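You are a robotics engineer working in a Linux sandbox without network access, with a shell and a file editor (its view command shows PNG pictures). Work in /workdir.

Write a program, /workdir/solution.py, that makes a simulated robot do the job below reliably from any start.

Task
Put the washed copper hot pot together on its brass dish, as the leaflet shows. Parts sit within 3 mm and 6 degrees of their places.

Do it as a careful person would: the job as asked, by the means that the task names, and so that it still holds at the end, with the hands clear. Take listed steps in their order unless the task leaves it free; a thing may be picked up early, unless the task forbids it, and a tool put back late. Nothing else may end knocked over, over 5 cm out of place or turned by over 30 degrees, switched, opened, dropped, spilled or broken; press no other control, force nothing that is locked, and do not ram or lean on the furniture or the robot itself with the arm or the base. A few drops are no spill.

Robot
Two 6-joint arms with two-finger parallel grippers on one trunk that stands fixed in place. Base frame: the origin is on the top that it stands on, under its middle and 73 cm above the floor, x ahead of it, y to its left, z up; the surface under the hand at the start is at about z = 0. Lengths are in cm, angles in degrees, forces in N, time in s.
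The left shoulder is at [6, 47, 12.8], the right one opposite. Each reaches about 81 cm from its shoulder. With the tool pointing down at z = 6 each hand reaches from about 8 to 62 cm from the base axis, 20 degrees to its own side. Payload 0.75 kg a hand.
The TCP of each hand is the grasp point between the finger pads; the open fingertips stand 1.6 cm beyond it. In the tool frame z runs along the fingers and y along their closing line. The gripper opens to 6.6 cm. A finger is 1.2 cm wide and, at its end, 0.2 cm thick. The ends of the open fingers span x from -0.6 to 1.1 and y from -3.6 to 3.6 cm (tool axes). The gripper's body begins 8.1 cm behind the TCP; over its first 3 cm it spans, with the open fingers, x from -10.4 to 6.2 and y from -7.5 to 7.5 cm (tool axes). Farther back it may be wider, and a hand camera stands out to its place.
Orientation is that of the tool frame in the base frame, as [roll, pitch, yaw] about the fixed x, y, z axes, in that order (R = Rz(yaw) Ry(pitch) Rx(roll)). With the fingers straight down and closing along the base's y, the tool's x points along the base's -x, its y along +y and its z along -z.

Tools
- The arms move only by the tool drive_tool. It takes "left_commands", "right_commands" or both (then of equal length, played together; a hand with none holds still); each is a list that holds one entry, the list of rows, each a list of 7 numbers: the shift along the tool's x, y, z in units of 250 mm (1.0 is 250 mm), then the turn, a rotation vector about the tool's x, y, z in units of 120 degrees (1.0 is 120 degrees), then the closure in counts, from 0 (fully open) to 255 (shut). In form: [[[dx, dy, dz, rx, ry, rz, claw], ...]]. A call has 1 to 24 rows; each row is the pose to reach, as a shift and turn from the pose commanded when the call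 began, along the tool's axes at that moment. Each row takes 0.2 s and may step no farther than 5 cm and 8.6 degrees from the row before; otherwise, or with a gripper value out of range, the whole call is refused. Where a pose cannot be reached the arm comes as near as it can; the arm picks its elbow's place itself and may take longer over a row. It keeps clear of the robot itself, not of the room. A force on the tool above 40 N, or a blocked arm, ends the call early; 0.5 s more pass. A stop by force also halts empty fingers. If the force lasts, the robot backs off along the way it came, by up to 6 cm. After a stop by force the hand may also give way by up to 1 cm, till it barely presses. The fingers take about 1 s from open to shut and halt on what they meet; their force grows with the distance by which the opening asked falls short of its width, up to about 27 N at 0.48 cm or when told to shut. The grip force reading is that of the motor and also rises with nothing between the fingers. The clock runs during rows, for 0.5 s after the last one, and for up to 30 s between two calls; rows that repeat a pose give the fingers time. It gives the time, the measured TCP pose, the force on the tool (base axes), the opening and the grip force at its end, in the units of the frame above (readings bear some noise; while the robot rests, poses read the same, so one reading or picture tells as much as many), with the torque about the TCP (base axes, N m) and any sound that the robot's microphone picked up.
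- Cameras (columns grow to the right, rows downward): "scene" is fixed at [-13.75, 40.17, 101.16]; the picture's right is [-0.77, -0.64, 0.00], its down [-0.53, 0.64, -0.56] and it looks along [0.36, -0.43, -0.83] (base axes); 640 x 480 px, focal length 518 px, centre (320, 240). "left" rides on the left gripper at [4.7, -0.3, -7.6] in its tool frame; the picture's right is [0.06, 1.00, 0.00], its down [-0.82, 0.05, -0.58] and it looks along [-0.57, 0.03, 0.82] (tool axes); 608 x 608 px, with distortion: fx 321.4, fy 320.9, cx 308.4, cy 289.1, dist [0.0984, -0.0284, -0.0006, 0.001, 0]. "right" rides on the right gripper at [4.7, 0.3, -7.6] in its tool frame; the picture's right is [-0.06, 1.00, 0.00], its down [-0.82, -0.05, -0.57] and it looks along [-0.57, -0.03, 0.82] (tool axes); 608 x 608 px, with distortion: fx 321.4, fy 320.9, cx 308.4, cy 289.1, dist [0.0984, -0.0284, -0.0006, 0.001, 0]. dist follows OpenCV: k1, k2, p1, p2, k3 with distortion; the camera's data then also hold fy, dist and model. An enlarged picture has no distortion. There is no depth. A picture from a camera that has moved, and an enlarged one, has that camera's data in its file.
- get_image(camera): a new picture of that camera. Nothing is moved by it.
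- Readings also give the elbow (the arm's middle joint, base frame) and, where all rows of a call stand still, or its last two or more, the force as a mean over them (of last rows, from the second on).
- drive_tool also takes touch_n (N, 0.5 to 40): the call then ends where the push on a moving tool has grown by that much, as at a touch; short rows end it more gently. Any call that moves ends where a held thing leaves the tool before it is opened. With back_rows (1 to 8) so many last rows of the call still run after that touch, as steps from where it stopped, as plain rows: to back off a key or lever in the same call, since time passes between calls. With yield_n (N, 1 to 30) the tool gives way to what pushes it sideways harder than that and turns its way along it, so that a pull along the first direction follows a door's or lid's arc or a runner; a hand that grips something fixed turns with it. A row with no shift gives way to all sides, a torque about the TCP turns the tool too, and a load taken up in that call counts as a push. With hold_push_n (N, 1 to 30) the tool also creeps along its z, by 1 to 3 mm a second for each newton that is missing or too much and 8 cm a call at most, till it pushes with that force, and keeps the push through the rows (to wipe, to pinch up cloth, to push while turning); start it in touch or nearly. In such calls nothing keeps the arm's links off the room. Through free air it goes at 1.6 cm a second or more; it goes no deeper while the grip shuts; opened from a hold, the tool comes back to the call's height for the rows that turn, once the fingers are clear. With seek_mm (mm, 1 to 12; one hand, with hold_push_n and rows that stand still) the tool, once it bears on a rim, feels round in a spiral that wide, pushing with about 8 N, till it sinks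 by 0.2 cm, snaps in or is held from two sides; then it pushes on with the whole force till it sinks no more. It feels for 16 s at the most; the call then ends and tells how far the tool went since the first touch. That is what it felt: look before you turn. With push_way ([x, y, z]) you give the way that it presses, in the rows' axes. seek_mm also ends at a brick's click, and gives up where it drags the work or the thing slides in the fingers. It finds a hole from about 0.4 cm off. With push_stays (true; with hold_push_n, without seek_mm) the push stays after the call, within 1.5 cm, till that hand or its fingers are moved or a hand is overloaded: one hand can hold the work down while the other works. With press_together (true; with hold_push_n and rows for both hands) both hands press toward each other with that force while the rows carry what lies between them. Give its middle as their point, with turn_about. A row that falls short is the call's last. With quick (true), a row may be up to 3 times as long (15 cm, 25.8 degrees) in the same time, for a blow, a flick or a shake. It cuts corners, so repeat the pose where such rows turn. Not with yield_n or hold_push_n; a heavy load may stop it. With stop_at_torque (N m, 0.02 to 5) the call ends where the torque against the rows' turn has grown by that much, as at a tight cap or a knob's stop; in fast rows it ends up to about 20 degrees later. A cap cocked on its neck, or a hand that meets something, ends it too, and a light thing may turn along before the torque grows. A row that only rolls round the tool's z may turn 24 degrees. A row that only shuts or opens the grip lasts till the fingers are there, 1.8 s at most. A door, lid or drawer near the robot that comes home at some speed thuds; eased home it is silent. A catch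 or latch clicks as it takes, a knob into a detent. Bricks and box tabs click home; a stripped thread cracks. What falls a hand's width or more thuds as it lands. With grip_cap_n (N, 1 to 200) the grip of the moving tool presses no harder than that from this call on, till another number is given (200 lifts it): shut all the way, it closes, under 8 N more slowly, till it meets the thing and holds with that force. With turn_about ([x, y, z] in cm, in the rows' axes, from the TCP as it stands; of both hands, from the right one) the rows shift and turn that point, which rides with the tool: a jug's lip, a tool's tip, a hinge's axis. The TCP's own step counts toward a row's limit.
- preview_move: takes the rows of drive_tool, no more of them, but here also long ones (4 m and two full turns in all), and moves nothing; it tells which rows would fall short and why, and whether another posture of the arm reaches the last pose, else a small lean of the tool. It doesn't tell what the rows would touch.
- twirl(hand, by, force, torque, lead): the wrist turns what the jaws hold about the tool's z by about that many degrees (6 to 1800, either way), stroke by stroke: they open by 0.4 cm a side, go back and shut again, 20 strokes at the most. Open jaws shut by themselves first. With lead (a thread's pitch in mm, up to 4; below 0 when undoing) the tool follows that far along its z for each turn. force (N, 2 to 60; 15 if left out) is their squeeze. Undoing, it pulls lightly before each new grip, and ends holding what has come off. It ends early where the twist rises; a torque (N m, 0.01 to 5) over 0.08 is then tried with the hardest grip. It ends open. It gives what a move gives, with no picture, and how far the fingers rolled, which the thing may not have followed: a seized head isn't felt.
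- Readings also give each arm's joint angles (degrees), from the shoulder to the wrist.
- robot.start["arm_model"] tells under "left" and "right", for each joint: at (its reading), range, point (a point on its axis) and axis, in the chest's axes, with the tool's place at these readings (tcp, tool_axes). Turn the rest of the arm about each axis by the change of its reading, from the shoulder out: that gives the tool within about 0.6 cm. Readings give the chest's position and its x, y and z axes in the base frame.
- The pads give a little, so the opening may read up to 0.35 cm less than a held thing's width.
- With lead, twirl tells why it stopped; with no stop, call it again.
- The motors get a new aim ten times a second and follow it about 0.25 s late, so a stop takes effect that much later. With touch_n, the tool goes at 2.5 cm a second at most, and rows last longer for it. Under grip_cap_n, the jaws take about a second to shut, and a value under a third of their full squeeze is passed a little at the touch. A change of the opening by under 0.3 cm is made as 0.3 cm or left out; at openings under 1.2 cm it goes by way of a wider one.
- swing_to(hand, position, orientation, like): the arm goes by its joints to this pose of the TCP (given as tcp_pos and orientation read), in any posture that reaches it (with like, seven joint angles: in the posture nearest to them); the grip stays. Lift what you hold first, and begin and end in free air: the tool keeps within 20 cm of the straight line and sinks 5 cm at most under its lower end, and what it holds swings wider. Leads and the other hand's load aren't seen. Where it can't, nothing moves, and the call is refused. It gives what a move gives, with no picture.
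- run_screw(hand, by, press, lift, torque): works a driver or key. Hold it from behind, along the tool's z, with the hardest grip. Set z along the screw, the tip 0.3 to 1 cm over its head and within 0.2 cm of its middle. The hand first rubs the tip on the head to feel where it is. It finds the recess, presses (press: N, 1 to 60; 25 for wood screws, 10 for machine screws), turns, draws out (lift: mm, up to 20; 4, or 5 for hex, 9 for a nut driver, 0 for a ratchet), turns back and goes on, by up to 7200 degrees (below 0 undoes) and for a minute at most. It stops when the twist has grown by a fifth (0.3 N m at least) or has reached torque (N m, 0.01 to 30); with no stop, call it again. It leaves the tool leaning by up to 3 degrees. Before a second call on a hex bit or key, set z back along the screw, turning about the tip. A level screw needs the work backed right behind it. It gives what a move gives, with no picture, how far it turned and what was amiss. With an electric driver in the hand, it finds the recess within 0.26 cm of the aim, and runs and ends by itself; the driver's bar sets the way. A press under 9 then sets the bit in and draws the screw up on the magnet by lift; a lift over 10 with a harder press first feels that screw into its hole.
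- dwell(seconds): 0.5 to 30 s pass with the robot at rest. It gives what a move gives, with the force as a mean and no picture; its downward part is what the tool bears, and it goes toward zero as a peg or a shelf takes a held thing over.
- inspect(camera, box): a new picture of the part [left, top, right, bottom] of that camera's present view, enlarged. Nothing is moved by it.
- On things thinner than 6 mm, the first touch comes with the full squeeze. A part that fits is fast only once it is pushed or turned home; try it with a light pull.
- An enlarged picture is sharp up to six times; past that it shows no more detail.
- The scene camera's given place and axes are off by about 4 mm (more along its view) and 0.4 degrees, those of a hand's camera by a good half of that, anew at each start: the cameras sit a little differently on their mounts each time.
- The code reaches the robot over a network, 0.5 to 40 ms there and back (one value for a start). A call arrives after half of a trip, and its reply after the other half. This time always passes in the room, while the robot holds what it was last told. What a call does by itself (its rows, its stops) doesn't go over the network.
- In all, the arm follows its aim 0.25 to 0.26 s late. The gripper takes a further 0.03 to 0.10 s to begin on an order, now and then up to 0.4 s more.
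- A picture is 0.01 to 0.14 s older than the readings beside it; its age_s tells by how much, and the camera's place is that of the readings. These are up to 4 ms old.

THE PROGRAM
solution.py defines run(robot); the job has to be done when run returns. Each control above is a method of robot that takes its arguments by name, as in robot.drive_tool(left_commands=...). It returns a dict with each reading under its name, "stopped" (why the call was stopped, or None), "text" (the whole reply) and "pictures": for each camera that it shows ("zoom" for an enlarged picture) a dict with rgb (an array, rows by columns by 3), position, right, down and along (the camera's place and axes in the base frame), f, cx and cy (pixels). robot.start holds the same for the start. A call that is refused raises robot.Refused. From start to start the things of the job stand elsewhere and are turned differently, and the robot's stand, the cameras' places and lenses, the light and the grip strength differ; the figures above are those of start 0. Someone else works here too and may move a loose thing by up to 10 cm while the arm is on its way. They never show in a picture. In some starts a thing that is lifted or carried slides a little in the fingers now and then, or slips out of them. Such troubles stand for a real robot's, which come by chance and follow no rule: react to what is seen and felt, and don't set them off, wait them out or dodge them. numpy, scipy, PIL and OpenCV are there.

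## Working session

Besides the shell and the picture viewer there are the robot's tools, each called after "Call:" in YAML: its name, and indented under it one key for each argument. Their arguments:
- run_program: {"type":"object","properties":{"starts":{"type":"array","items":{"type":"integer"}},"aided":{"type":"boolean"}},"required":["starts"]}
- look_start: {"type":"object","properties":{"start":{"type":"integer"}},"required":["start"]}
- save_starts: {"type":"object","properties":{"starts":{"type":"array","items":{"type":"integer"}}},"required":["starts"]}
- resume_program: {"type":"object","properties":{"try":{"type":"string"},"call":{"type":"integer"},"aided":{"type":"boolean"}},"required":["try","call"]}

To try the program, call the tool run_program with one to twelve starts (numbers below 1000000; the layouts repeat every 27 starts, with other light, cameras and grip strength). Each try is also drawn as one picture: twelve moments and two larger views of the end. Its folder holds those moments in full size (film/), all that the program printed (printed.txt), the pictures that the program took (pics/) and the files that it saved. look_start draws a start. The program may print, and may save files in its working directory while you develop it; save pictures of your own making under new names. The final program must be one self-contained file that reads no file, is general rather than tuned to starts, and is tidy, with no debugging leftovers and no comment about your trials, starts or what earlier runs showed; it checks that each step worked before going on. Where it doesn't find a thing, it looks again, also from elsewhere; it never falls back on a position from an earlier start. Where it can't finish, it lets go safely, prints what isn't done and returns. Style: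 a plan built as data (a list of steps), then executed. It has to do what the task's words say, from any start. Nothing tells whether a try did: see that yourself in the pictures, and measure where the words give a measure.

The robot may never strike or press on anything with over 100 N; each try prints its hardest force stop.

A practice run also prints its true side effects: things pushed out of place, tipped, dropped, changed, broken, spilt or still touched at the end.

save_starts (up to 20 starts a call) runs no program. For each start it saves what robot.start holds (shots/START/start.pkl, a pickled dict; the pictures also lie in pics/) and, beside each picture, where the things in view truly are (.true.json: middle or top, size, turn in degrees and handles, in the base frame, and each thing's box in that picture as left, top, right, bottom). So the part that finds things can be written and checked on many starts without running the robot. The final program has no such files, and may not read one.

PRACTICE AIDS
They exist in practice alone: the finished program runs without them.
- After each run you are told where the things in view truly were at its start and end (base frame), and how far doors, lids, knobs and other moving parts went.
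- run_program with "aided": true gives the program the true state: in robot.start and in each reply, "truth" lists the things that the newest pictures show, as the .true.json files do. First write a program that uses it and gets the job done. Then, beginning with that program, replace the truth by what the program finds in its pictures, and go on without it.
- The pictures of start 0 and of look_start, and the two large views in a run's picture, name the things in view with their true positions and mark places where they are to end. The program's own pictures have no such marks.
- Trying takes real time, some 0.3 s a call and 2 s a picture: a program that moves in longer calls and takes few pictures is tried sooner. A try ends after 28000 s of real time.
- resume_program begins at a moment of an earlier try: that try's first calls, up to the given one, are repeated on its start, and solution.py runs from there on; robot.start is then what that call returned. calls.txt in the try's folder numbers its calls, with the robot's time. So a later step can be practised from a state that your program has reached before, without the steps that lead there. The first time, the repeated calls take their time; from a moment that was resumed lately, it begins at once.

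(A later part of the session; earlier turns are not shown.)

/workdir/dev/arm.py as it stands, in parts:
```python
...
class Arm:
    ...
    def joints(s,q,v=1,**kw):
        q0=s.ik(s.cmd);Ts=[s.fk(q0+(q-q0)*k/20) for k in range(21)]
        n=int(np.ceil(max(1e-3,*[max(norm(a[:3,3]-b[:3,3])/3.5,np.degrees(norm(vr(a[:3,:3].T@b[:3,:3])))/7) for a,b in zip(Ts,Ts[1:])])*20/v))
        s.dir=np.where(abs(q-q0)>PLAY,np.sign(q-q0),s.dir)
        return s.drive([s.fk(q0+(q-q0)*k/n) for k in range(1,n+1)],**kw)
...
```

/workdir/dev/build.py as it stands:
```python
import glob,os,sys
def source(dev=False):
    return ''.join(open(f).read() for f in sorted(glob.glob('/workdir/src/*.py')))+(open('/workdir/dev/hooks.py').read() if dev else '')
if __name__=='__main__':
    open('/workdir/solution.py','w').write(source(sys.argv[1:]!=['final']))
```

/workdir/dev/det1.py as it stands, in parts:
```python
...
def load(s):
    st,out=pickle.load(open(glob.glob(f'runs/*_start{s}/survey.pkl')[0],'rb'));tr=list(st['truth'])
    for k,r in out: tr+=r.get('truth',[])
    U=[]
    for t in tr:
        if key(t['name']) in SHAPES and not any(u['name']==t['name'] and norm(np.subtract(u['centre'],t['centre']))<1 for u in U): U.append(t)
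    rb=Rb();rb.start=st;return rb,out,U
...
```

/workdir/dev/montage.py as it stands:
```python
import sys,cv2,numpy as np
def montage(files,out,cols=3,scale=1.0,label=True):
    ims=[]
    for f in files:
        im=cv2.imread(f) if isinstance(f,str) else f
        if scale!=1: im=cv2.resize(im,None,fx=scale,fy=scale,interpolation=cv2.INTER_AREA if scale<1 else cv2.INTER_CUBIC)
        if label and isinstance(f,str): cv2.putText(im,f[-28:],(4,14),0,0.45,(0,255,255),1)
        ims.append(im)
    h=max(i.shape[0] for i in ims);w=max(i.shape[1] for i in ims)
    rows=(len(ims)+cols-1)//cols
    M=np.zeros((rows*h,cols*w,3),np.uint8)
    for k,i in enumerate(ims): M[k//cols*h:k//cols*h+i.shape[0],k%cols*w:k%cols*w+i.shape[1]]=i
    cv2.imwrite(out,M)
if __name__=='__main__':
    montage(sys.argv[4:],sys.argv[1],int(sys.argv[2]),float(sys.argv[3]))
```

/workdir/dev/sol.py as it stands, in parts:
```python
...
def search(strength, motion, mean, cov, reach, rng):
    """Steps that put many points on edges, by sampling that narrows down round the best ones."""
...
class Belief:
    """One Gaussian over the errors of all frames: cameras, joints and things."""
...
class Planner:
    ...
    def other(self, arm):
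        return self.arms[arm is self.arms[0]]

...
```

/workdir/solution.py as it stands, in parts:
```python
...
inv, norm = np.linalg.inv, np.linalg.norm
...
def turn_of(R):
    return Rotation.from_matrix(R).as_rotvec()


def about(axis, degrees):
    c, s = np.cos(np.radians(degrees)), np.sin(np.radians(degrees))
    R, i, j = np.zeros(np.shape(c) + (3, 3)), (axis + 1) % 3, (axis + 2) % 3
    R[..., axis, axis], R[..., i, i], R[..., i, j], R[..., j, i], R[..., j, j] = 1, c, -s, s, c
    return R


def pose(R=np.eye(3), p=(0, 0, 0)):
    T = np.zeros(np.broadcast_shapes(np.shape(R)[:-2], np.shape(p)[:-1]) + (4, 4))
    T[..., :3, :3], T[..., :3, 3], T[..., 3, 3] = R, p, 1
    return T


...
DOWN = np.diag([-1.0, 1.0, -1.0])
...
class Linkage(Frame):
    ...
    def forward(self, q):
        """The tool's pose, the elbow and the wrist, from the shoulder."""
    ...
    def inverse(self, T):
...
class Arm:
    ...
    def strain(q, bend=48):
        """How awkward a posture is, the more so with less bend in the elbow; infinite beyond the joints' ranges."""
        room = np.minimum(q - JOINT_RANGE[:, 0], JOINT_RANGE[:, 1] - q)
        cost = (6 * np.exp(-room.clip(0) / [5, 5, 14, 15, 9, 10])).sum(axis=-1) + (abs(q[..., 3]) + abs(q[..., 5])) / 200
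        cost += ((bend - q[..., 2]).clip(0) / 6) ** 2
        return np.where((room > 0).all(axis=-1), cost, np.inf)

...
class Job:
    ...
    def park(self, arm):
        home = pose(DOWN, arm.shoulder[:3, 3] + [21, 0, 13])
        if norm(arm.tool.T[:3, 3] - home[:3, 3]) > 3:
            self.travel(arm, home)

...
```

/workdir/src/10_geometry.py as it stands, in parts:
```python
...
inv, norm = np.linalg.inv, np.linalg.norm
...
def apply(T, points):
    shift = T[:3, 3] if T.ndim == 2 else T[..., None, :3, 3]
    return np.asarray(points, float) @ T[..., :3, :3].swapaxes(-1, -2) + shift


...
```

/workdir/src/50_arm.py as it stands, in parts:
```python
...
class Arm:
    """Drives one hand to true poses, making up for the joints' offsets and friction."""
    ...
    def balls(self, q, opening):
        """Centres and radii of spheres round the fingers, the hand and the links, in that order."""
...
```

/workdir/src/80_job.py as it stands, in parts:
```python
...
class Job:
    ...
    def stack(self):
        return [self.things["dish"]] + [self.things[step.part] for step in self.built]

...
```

```bash
cd /workdir && for s in 208 204; do echo == $s; awk '/PICK damper/{f=1} f' runs/021_start$s/log.txt | grep -v "fit s\|grip 6" | cut -c1-190 | head -48; done
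```

```text
== 208
[424] PICK damper right lean -50 [ 25.67 -43.05   0.55] tilt 2 q [ -25.   19.  127.   37.   75. -150.] t 865.9
[424]   route right 28 to [ 25.88 -43.41  14.  ] zmax 25.8 q [ -25.    3.  120.   36.   94. -136.]
[427] TROUBLE in pick the damper is not where it was
[427] RECOVER
[431] SURVEY
[431]   route right 28 to [ 27.01 -47.01  25.8 ] zmax 25.8 q [ -1. -16.  99.   0.  97.   1.]
[437]    match damper 0.6 False [(0.7, [26.0, -43.0, 1.0])]
[437]    match damper 0.6 False [(0.73, [26.0, -43.0, 1.0])]
[437]  ADOPT damper scene [ 25.71 -43.02   2.17] tilt 2
[437] PICK damper right lean -50 [ 25.67 -43.07   0.57] tilt 2 q [ -24.   18.  127.   37.   75. -149.] t 882.5
[437]   route right 28 to [ 25.86 -43.38  14.  ] zmax 25.3 q [ -25.    3.  120.   35.   94. -136.]
[440] TROUBLE in pick the damper is not where it was
[440] RECOVER
[444] SURVEY
[444]   route right 29 to [ 27.01 -47.01  25.8 ] zmax 25.8 q [ -1. -16.  99.   0.  97.   1.]
[450]    match damper 0.6 False [(0.71, [26.0, -43.0, 1.0])]
[450]    match damper 0.6 False [(0.73, [26.0, -43.0, 1.0])]
[450]  ADOPT damper scene [ 25.71 -43.02   2.17] tilt 2
[450] PICK damper right lean -50 [ 25.67 -43.07   0.57] tilt 2 q [ -30.   14.  134.   44.   69. -147.] t 900.2
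[450]   route right 25 to [ 25.75 -43.4   14.  ] zmax 25.2 q [ -30.   -4.  126.   40.   88. -130.]
[453] TROUBLE in pick the damper is not where it was
[453] RECOVER
[457] SURVEY
[457]   route right 25 to [ 27.01 -47.01  25.8 ] zmax 25.8 q [ -1. -16.  99.   0.  97.   1.]
[463]    match damper 0.6 False [(0.71, [26.0, -43.0, 1.0])]
[463]    match damper 0.6 False [(0.73, [26.0, -43.0, 1.0])]
[463]  ADOPT damper scene [ 25.71 -43.02   2.17] tilt 2
[463] PICK damper right lean -50 [ 25.68 -43.07   0.57] tilt 2 q [ -30.   14.  134.   44.   69. -147.] t 916.4
[463]   route right 25 to [ 25.75 -43.4   14.  ] zmax 25.7 q [ -30.   -4.  126.   40.   88. -130.]
[466] TROUBLE in pick the damper is not where it was
[466] RECOVER
[470] SURVEY
[470]   route right 25 to [ 27.01 -47.01  25.8 ] zmax 25.8 q [ -1. -16.  99.   0.  97.   1.]
[476]    match damper 0.6 False [(0.7, [26.0, -43.0, 1.0])]
[476]    match damper 0.6 False [(0.73, [26.0, -43.0, 1.0])]
[476]  ADOPT damper scene [ 25.72 -43.02   2.17] tilt 2
[476] PICK damper right lean -50 [ 25.68 -43.07   0.57] tilt 2 q [ -25.   19.  127.   37.   75. -150.] t 932.8
[476]   route right 28 to [ 25.87 -43.39  14.  ] zmax 25.7 q [ -25.    3.  120.   35.   94. -136.]
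[479] TROUBLE in pick the damper is not where it was
[479] RECOVER
[483] SURVEY
[483]   route right 29 to [ 27.01 -47.01  25.8 ] zmax 25.8 q [ -1. -16.  99.   0.  97.   1.]
[489]    match damper 0.6 False [(0.71, [26.0, -43.0, 1.0])]
[489]    match damper 0.6 False [(0.73, [26.0, -43.0, 1.0])]
[489]  ADOPT damper scene [ 25.72 -43.03   2.17] tilt 2
[489] PICK damper right lean -50 [ 25.69 -43.07   0.57] tilt 2 q [ -34.    8.  141.   52.   64. -145.] t 950.6
[489]   route right 22 to [ 25.64 -43.4   14.  ] zmax 25.5 q [ -34.  -12.  132.   45.   83. -123.]
[491] TROUBLE in pick the damper is not where it was
== 204
[369] PICK damper right lean -20 [ 15.68 -35.34   1.05] tilt 20 q [  56.  -19.  144.   -3.   56. -135.] t 742.3
[369]   route right 48 to [ 14.54 -35.51  14.  ] zmax 25.7 q [  56.  -29.  130.   -3.   81. -136.]
[373]    fit r damper OK  0.62/201/1.0 step [ 0.24 -0.68 -0.76] [-2.3 -1.  -1.8] chi 2.0 sd 0.43 0.62 0.62
[374] TEXT  ["right hand out of reach, approached as far as the arm can: row 9 (row 9: the arm would meet the robot's body; short by 0.4 cm and 1.0 degrees)"]
[375] TEXT  ["right hand out of reach, approached as far as the arm can: row 1 (row 1: the arm would meet the robot's body; short by 0.8 cm and 2.0 degrees)"]
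[376] TEXT  ["right hand out of reach, approached as far as the arm can: row 3 (row 3: the arm would meet the robot's body; short by 1.1 cm and 2.0 degrees)"]
[377] TEXT  ["right hand out of reach, approached as far as the arm can: row 2 (row 2: the arm would meet the robot's body; short by 0.4 cm and 2.0 degrees)"]
[378] TEXT  ["right hand out of reach, approached as far as the arm can: row 3 (row 3: the arm would meet the robot's body; short by 1.0 cm and 2.0 degrees)"]
[379] TEXT  ["right hand out of reach, approached as far as the arm can: row 3 (row 3: the arm would meet the robot's body; short by 1.1 cm and 2.0 degrees)"]
[379]   settle 6 calls, off [-0.11  0.35  1.88] 1.3 sag [ -1.9    9.8    8.73  -1.63 -14.72   3.27]
[380]    fit r damper OK  0.56/258/1.0 step [ 0.03 -0.06 -0.07] [-0.2  0.3 -0.2] chi 0.4 sd 0.25 0.56 0.56
[381]   grip 3.4 -> 3.4
[383] TEXT  ["right hand out of reach, approached as far as the arm can: row 2 (row 2: the arm would meet the robot's body; short by 0.6 cm and 3.0 degrees)"]
[384] TEXT  ["right hand out of reach, approached as far as the arm can: row 2 (row 2: the arm would meet the robot's body; short by 0.9 cm and 4.0 degrees)"]
[385] TEXT  ["right hand out of reach, approached as far as the arm can: row 3 (row 3: the arm would meet the robot's body; short by 0.8 cm and 3.0 degrees)"]
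[386] TEXT  ["right hand out of reach, approached as far as the arm can: row 3 (row 3: the arm would meet the robot's body; short by 0.7 cm and 3.0 degrees)"]
[387] TEXT  ["right hand out of reach, approached as far as the arm can: row 3 (row 3: the arm would meet the robot's body; short by 0.8 cm and 3.0 degrees)"]
[387]   settle 6 calls, off [-0.06 -0.13  1.25] 3.2 sag [ -1.6   22.83  10.17  -1.92 -21.52   6.1 ]
[388] TEXT  ["right hand out of reach, approached as far as the arm can: row 4 (row 4: the arm would meet the robot's body; short by 0.8 cm and 2.0 degrees)"]
[388]   glide off [ 0.04 -0.07  4.37] lag-sag [  0.26  11.49   3.5   -0.4  -10.35   2.37]
[388]   grip 3.4 -> 3.4
[388] TROUBLE in pick the fingers did not close on the damper
[388] RECOVER
[390]   grip 3.4 -> 3.4
[392] SURVEY
[392]   route right 48 to [ 27.01 -47.01  25.82] zmax 25.8 q [ -1. -17. 100.  -1.  97.   3.]
[399]    match damper 0.6 False [(0.63, [16.0, -35.0, 1.0])]
[399]    match damper 0.6 False [(0.63, [16.0, -35.0, 1.0])]
[399]  ADOPT damper scene [ 15.09 -35.36   2.69] tilt 20
[399] PICK damper right lean -20 [ 15.64 -35.26   1.19] tilt 20 q [  57.  -19.  144.   -4.   56. -135.] t 788.8
[399]   route right 48 to [ 14.3  -35.02  14.  ] zmax 24.0 q [  58.  -29.  129.   -3.   81. -135.]
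[403]    fit r damper OK  0.60/193/1.0 step [ 0.3  -0.76 -0.99] [-2.1 -0.4 -1.7] chi 2.2 sd 0.44 0.60 0.60
[404] TEXT  ["right hand out of reach, approached as far as the arm can: row 10 (row 10: the arm would meet the robot's body; short by 0.8 cm and 3.0 degrees)"]
[405] TEXT  ["right hand out of reach, approached as far as the arm can: row 1 (row 1: the arm would meet the robot's body; short by 0.3 cm and 1.0 degrees)"]
[406] TEXT  ["right hand out of reach, approached as far as the arm can: row 5 (row 5: the arm would meet the robot's body; short by 0.8 cm and 1.0 degrees)"]
[407] TEXT  ["right hand out of reach, approached as far as the arm can: row 5 (row 5: the arm would meet the robot's body; short by 0.7 cm and 2.0 degrees)"]
[408] TEXT  ["right hand out of reach, approached as far as the arm can: row 5 (row 5: the arm would meet the robot's body; short by 1.0 cm and 2.0 degrees)"]
[409] TEXT  ["right hand out of reach, approached as far as the arm can: row 4 (row 4: the arm would meet the robot's body; short by 0.5 cm and 2.0 degrees)"]
[409]   settle 6 calls, off [-2.14 -3.5   3.74] 3.3 sag [ -1.39  75.27  17.54   1.26 -69.99   8.41]
[410]    fit r damper OK  0.58/254/1.0 step [ 0.04 -0.03 -0.04] [-0.5  0.7 -0.3] chi 0.6 sd 0.25 0.58 0.58
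[411]   grip 3.4 -> 3.4
[412] TEXT  ["right hand out of reach, approached as far as the arm can: row 4 (row 4: the arm would meet the robot's body; short by 0.4 cm and 1.0 degrees)"]
[413] TEXT  ["right hand out of reach, approached as far as the arm can: row 4 (row 4: the arm would meet the robot's body; short by 0.3 cm and 1.0 degrees)"]
[414] TEXT  ["right hand out of reach, approached as far as the arm can: row 5 (row 5: the arm would meet the robot's body; short by 0.5 cm and 1.0 degrees)"]
[415] TEXT  ["right hand out of reach, approached as far as the arm can: row 5 (row 5: the arm would meet the robot's body; short by 0.6 cm and 1.0 degrees)"]
[416] TEXT  ["right hand out of reach, approached as far as the arm can: row 6 (row 6: the arm would meet the robot's body; short by 1.2 cm and 2.0 degrees)"]
[417] TEXT  ["right hand out of reach, approached as far as the arm can: row 6 (row 6: the arm would meet the robot's body; short by 1.4 cm and 2.0 degrees)"]
[417]   settle 6 calls, off [-3.15 -5.14  4.42] 3.3 sag [  -0.46  141.31   13.47    2.49 -124.13   10.46]
```

```bash
cd /workdir && python3 - <<'E'
import sys; sys.path.insert(0,'/workdir/dev')
import build
open('/workdir/solution.py','w').write(build.source()+'''
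def run(robot):
    import pickle
    job=Job(robot);rng=np.random.default_rng(1);out=[]
    for arm in job.arms: job.park(arm)
    for n in range(900):
        arm=job.arms[n%2];sh=arm.shoulder[:3,3]
        while True:
            az=rng.uniform(-100,100);r=rng.uniform(10,27);z=rng.uniform(1.5,16) if n%4<3 else rng.uniform(14,30)
            T=pose(about(2,az)@about(2,rng.uniform(-170,170))@about(1,-rng.choice([-20,-10,0,10,20,30,40,50]))@DOWN,[sh[0]+r*np.cos(np.radians(az)),sh[1]+r*np.sin(np.radians(az)),z])
            q=arm.joints.inverse(inv(arm.shoulder)@T)
            if np.isfinite(arm.strain(q)) and q[2]>120: break
        qs=arm.aim+np.outer([.25,.5,.75,1],q-arm.aim)
        rows=inv(arm.joints.forward(arm.aim)[0])@arm.joints.forward(qs)[0]
        rows=np.c_[rows[:,:3,3]/25,np.degrees(turn_of(rows[:,:3,:3]))/120]
        try: t=robot.preview_move(**{arm.side+'_commands':[[[*map(float,r),0] for r in rows]]})['text']
        except robot.Refused as e: t='REFUSED '+str(e)
        out.append((arm.side,q,t))
    pickle.dump(out,open('prev.pkl','wb'))
''')
E
```

```text
(no output)
```

Call:
run_program:
  starts: [0]
  aided: true

```text
start 0: the program ran to its end; ended at 13 s after 902 calls; force stops 0; side effects: none; picture: runs/022_start0/film.png
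truly, at the start (base frame, cm): brass dish middle [43.1, -15.2, 1.7], turned -90.0 degrees; ash pan middle [19.3, -2.8, 2.1], turned -56.0 degrees; charcoal grate middle [23.2, -29.6, 1.6], turned -54.0 degrees; copper pedestal middle [39.0, 0.8, 3.8], turned -48.0 degrees; copper pot middle [36.6, -50.9, 5.8], turned 1.0 degrees; half lid middle [49.8, 22.4, 2.3], turned 83.0 degrees; half lid middle [19.3, 22.4, 2.3], turned -163.0 degrees; chimney pipe middle [25.6, -18.6, 4.1], turned 153.0 degrees; damper middle [15.8, -62.5, 1.6], turned 100.0 degrees; white prep board middle [35.5, -14.1, 0.4], turned -89.0 degrees
truly, at the end (base frame, cm): brass dish middle [43.1, -15.2, 1.7], turned -90.0 degrees; ash pan middle [19.3, -2.8, 2.1], turned -56.0 degrees; charcoal grate middle [23.2, -29.6, 1.6], turned -54.0 degrees; copper pedestal middle [39.0, 0.8, 3.8], turned -48.0 degrees; copper pot middle [36.6, -50.9, 5.8], turned 1.0 degrees; half lid middle [49.8, 22.4, 2.3], turned 83.0 degrees; half lid middle [19.3, 22.4, 2.3], turned -163.0 degrees; chimney pipe middle [25.6, -18.6, 4.1], turned 153.0 degrees; damper middle [15.8, -62.5, 1.6], turned 100.0 degrees; white prep board middle [35.5, -14.1, 0.4], turned -89.0 degrees
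```

```bash
cd /workdir && cat > dev/selfc.py <<'E'
from tools import *
import re,collections
D=pickle.load(open('/workdir/runs/022_start0/prev.pkl','rb'))
c=collections.Counter(re.sub(r'[-\d.]+','#',t)[:260] for s,q,t in D)
for k,v in c.most_common(6): print(v,repr(k))
class Rb: pass
rb=Rb();rb.start=pickle.load(open('/workdir/shots/0/start.pkl','rb'));B=Belief();arm=Arm(rb,B,'right')
Q=np.array([q for s,q,t in D]);bad=np.array(["robot's body" in t for s,q,t in D]);other=np.array(['short' in t for s,q,t in D])&~bad
print(bad.sum(),other.sum(),len(D))
def seg(P,a,b):
    t=(((P-a)*(b-a)).sum(-1)/((b-a)**2).sum(-1)).clip(0,1);return norm(P-a-t[...,None]*(b-a),axis=-1)
C,R=arm.balls(Q,6.6);C=C[:,:-8]-arm.shoulder[:3,3];R=R[:-8];T,el,wr=arm.joints.forward(Q)
col=(seg(C,np.array([0,0,-12.8]),np.zeros(3))-R).min(1);up=(seg(C,np.zeros(3),el[:,None])-R).min(1)
for name,d in(('column',col),('upper',up),('min',np.minimum(col,up))):
    print(name,[f'{lo}:{bad[(d>=lo)&(d<lo+1)].sum()}/{((d>=lo)&(d<lo+1)).sum()}' for lo in range(-2,14)])
E
OMP_NUM_THREADS=1 python3 dev/selfc.py
```

```text
673 'every row is in reach'
54 "left hand would fall short: row # (row #: the arm would meet the robot's body; short by # cm and # degrees; no clear posture reaches the last pose from here)"
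36 "left hand would fall short: row # (row #: the arm would meet the robot's body; short by # cm and # degrees; no clear posture reaches the last pose from here; it does with the tool turned by [#, #, #] degrees about the base axes)"
32 'right hand would fall short: row # (row #: joint # at its end (# is at the shoulder); short by # cm and # degrees; another posture of the arm reaches the last pose)'
28 "right hand would fall short: row # (row #: the arm would meet the robot's body; short by # cm and # degrees; no clear posture reaches the last pose from here)"
27 'left hand would fall short: row # (row #: joint # at its end (# is at the shoulder); short by # cm and # degrees; another posture of the arm reaches the last pose)'
157 70 900
column ['-2:0/0', '-1:0/0', '0:1/1', '1:6/6', '2:14/15', '3:26/29', '4:23/30', '5:20/44', '6:28/58', '7:22/64', '8:16/84', '9:1/73', '10:0/82', '11:0/80', '12:0/65', '13:0/69']
upper ['-2:0/0', '-1:0/0', '0:1/1', '1:7/7', '2:15/16', '3:25/30', '4:26/37', '5:21/46', '6:26/62', '7:23/68', '8:12/89', '9:0/93', '10:1/88', '11:0/85', '12:0/66', '13:0/66']
min ['-2:0/0', '-1:0/0', '0:1/1', '1:8/8', '2:15/16', '3:25/30', '4:25/36', '5:24/49', '6:23/60', '7:24/70', '8:12/87', '9:0/94', '10:0/86', '11:0/86', '12:0/66', '13:0/66']
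```

```bash
cd /workdir && cat >> dev/selfc.py <<'E'
print(collections.Counter(re.search(r'joint (\d) at',t).group(1) for s,q,t in D if 'at its end' in t))
for j in '1234567':
    q=np.array([q for s,q,t in D if f'joint {j} at' in t])
    if len(q): print(j,len(q),q.min(0).round(),q.max(0).round())
ok=~bad&~other;print('ok range',Q[ok].min(0).round(),Q[ok].max(0).round())
S=apply(inv(T),np.zeros((1,3)))[:,0]
az=np.degrees(np.arctan2(S[:,1],S[:,0]));rho=np.hypot(S[:,0],S[:,1]);m=np.minimum(col,up)
for lo in range(-180,180,30):
    k=(az>=lo)&(az<lo+30);print(lo,'bad m max',m[k&bad].max(initial=0).round(1),'n',(k&bad).sum(),'ok m min',np.sort(m[k&ok])[:3].round(1),'bad rho max',rho[k&bad].max(initial=0).round(1),'ok rho min',np.sort(rho[k&ok])[:3].round(1))
im=np.full((700,700,3),255,np.uint8)
for s,b,o in zip(S,bad,other):
    if not o: cv2.circle(im,(int(350+s[0]*11),int(350+s[1]*11)),3,(0,0,255) if b else (0,160,0),-1)
cv2.imwrite('/tmp/m.png',im)
E
OMP_NUM_THREADS=1 python3 dev/selfc.py | tail -n +11
```

```text
Counter({'6': 70})
6 70 [-124.  -53.  120.  -24.   37. -170.] [122.  14. 146.  27. 101. 165.]
ok range [-135.  -68.  120.  -73.   18. -170.] [135.  21. 157.  80. 119. 170.]
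-180 bad m max 4.6 n 4 ok m min [4.8 4.9 5.6] bad rho max 15.9 ok rho min [11.9 12.4 12.9]
-150 bad m max 8.5 n 14 ok m min [5.6 5.7 6.1] bad rho max 17.2 ok rho min [ 9.1 10.7 11. ]
-120 bad m max 8.3 n 20 ok m min [5.7 6.  6.2] bad rho max 15.9 ok rho min [10.2 10.4 11.4]
-90 bad m max 8.8 n 27 ok m min [4.9 5.2 5.6] bad rho max 15.8 ok rho min [ 9.8 10.7 10.7]
-60 bad m max 7.6 n 11 ok m min [3.  3.4 5.3] bad rho max 14.8 ok rho min [10.6 10.8 11.2]
-30 bad m max 6.5 n 8 ok m min [3.3 4.  6.1] bad rho max 14.0 ok rho min [ 7.9 11.3 11.4]
0 bad m max 5.8 n 8 ok m min [2.7 4.1 4.2] bad rho max 12.3 ok rho min [ 8.7  9.8 10.2]
30 bad m max 7.8 n 10 ok m min [5. 5. 5.] bad rho max 16.4 ok rho min [ 9.9 10.6 10.7]
60 bad m max 8.6 n 20 ok m min [4.7 5.7 6. ] bad rho max 16.4 ok rho min [10.2 10.3 10.5]
90 bad m max 8.6 n 22 ok m min [5.8 7.6 8. ] bad rho max 16.5 ok rho min [ 9.6  9.9 11.2]
120 bad m max 7.9 n 10 ok m min [5.3 6.  6.2] bad rho max 16.2 ok rho min [10.9 11.  11. ]
150 bad m max 5.5 n 3 ok m min [5.9 6.7 7.1] bad rho max 13.5 ok rho min [11.2 12.5 12.5]
```

```bash
cd /workdir && cat > dev/selfc2.py <<'E'
exec(open('/workdir/dev/selfc.py').read().split('print(collections.Counter(re.search')[0].replace('print(','(lambda *a:0)('))
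from scipy.optimize import minimize
ok=~bad&~other;use=bad|ok
# generic: hand = balls (free), body = balls (free, in the frame that turns with the azimuth or fixed)
Rz=about(2,Q[:,0]);Ru=Rz@about(1,Q[:,1])
def margin(p,detail=False):
    H=np.array([(p[0],s*p[1],p[2]) for s in(1,-1)]+[(p[3],0,p[4]),(p[5],0,p[6]),(0,0,p[7])]+[(0,s*p[8],p[9]) for s in(1,-1)]);Hr=np.array([p[10],p[10],p[11],p[12],p[13],p[14],p[14]])
    P=apply(T,H)
    d1=seg(P,np.array([p[15],0,-12.8]),np.array([p[15],0,p[16]]))-Hr
    d2=seg(P,np.zeros(3),el[:,None])-Hr+p[17]
    return np.minimum(d1,d2).min(1)
def loss(p):
    m=margin(p);return np.logaddexp(0,np.where(bad,m,-m)/.4)[use].sum()+.02*((p-p0)**2).sum()
p0=np.array([0,5,-10,-8,-10,6,-9,-16,4,-2,10,10,10,11,8,0,0,2.])
r=minimize(loss,p0);m=margin(r.x);print(r.x.round(1),r.fun,'wrong',((m>0)&bad).sum(),((m<0)&ok).sum(),np.sort(m[bad])[-6:].round(1),np.sort(m[ok])[:6].round(1))
for name,f in dict(tcp=lambda:np.hypot(*T[:,:2,3].T),wrist=lambda:norm(wr,axis=1),bend=lambda:Q[:,2]).items():
    v=f();print(name,np.percentile(v[bad],[0,50,90,100]).round(1),np.percentile(v[ok],[0,2,10,50]).round(1))
for zc in(-8,-10,-12,-14):
    P=apply(T,[[0,0,zc]]);d=np.minimum(seg(P,np.array([0,0,-12.8]),np.zeros(3)),seg(P,np.zeros(3),el[:,None]))[:,0]
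    print(zc,np.sort(d[bad])[-5:].round(1),[(ok&(d<t)).sum() for t in np.sort(d[bad])[-5:]])
E
OMP_NUM_THREADS=1 timeout 500 python3 dev/selfc2.py
```

```text
[ -0.5   2.9  -5.5  -8.9  -9.1   4.8 -11.4 -16.    1.7   0.5  15.5  12.4  12.5  11.   11.8  -0.2  -9.3   6.5] 60.760104459468735 wrong 12 11 [0.4 0.4 0.6 0.9 1.  1.3] [-0.8 -0.7 -0.6 -0.6 -0.5 -0.5]
tcp [10.2 12.5 15.7 21. ] [10.  10.6 12.2 18.1]
wrist [12.1 18.3 21.8 26.4] [12.1 15.8 19.6 25.9]
bend [128.3 144.9 152.6 157. ] [120.  120.4 122.4 129.5]
-8 [16.5 16.9 16.9 17.  17.6] [np.int64(149), np.int64(174), np.int64(176), np.int64(184), np.int64(227)]
-10 [17.1 17.2 17.4 18.  18. ] [np.int64(144), np.int64(153), np.int64(165), np.int64(204), np.int64(204)]
-12 [17.8 18.1 18.3 18.8 19. ] [np.int64(148), np.int64(161), np.int64(176), np.int64(211), np.int64(228)]
-14 [18.7 19.  19.5 19.6 20.2] [np.int64(155), np.int64(170), np.int64(211), np.int64(217), np.int64(271)]
```

```bash
cd /workdir && cat > dev/selfc3.py <<'E'
exec(open('/workdir/dev/selfc.py').read().split('print(collections.Counter(re.search')[0].replace('print(','(lambda *a:0)('))
from scipy.optimize import minimize
ok=~bad&~other;use=bad|ok
C,R=arm.balls(Q,6.6);C=C-arm.shoulder[:3,3]*[1,1,0];sh=np.array([0,0,12.8])
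rho=np.hypot(C[...,0],C[...,1])
def cyl(r,h,x=0): return np.hypot((np.hypot(C[...,0]-x,C[...,1])-r).clip(0),(C[...,2]-h).clip(0))-R
def parts(p): return np.stack([cyl(p[0],p[1],p[5])[:,:-8].min(1),cyl(p[2],p[3])[:,:-8].min(1),(seg(C,sh,sh+el[:,None])-R-p[4])[:,:-8].min(1)],1)-p[6]
def loss(p):
    m=parts(p).min(1);return np.logaddexp(0,np.where(bad,m,-m)/.4)[use].sum()+.02*((p-p0)**2).sum()
for p0 in np.array([[9,3,5,15,3,0,1.],[7,8,5,15,3,0,2.]]):
    r=minimize(loss,p0,method='Powell');M=parts(r.x);m=M.min(1);print(r.x.round(1),r.fun,'wrong',((m>0)&bad).sum(),((m<0)&ok).sum(),np.sort(m[bad])[-8:].round(1),np.sort(m[ok])[:8].round(1),np.bincount(M[bad].argmin(1)))
k=np.flatnonzero(bad);k=k[np.argsort(-m[k])[:10]]
for i in k: print(Q[i].round(),(T[i,:3,3]+sh).round(),M[i].round(1),D[i][2].split('short by')[1][:24])
E
OMP_NUM_THREADS=1 timeout 500 python3 dev/selfc3.py
```

```text
[ 9.6  7.1  2.8 13.5  2.3  0.2  1.2] 71.72817149865715 wrong 15 13 [0.3 0.4 0.4 0.4 0.5 0.5 0.7 0.8] [-2.5 -1.7 -1.6 -1.1 -1.1 -0.7 -0.6 -0.5] [139   8  10]
[ 9.1  6.5  0.8 14.4  1.8  0.3  1.9] 71.82692412861138 wrong 16 11 [0.3 0.4 0.4 0.5 0.5 0.6 0.7 0.8] [-2.4 -1.8 -1.5 -1.1 -1.  -0.9 -0.6 -0.4] [140   0  17]
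[-37. -23. 137. -11.  68. 102.] [ 10. -12.   9.] [0.8 5.9 5.1]  0.4 cm and 2.0 degrees;
[ 16.  -4. 143. -44.  76. 144.] [ 14. -10.   8.] [0.7 4.9 4. ]  0.4 cm and 2.0 degrees;
[ 77. -16. 138. -28.  74. 128.] [11. 10.  9.] [0.6 5.5 4.8]  0.7 cm and 2.0 degrees;
[-72. -57. 143.  30.  94. -89.] [11. -1. 14.] [4.3 1.6 0.5]  0.5 cm and 2.0 degrees;
[-23. -18. 140.   0.  58. 111.] [15. -6.  6.] [0.5 4.6 4. ]  1.3 cm and 8.0 degrees;
[-40. -20. 140. -11.  62. -79.] [  9. -12.   7.] [0.4 5.4 4.9]  0.8 cm and 2.0 degrees;
[  43.  -21.  140.   27.   77. -126.] [ 2. 14. 10.] [0.4 4.5 3.6]  0.5 cm and 3.0 degrees;
[104. -21. 141. -26.  91. 144.] [ 7.  7. 11.] [0.9 1.  0.3]  1.3 cm and 9.0 degrees;
[-39. -13. 139. -10.  60. -51.] [ 10. -12.   5.] [0.2 5.2 4.6]  1.3 cm and 1.0 degrees;
[-124.  -27.  143.   29.   93. -137.] [ 5. -9. 12.] [1.9 0.7 0.2]  1.4 cm and 10.0 degrees
```

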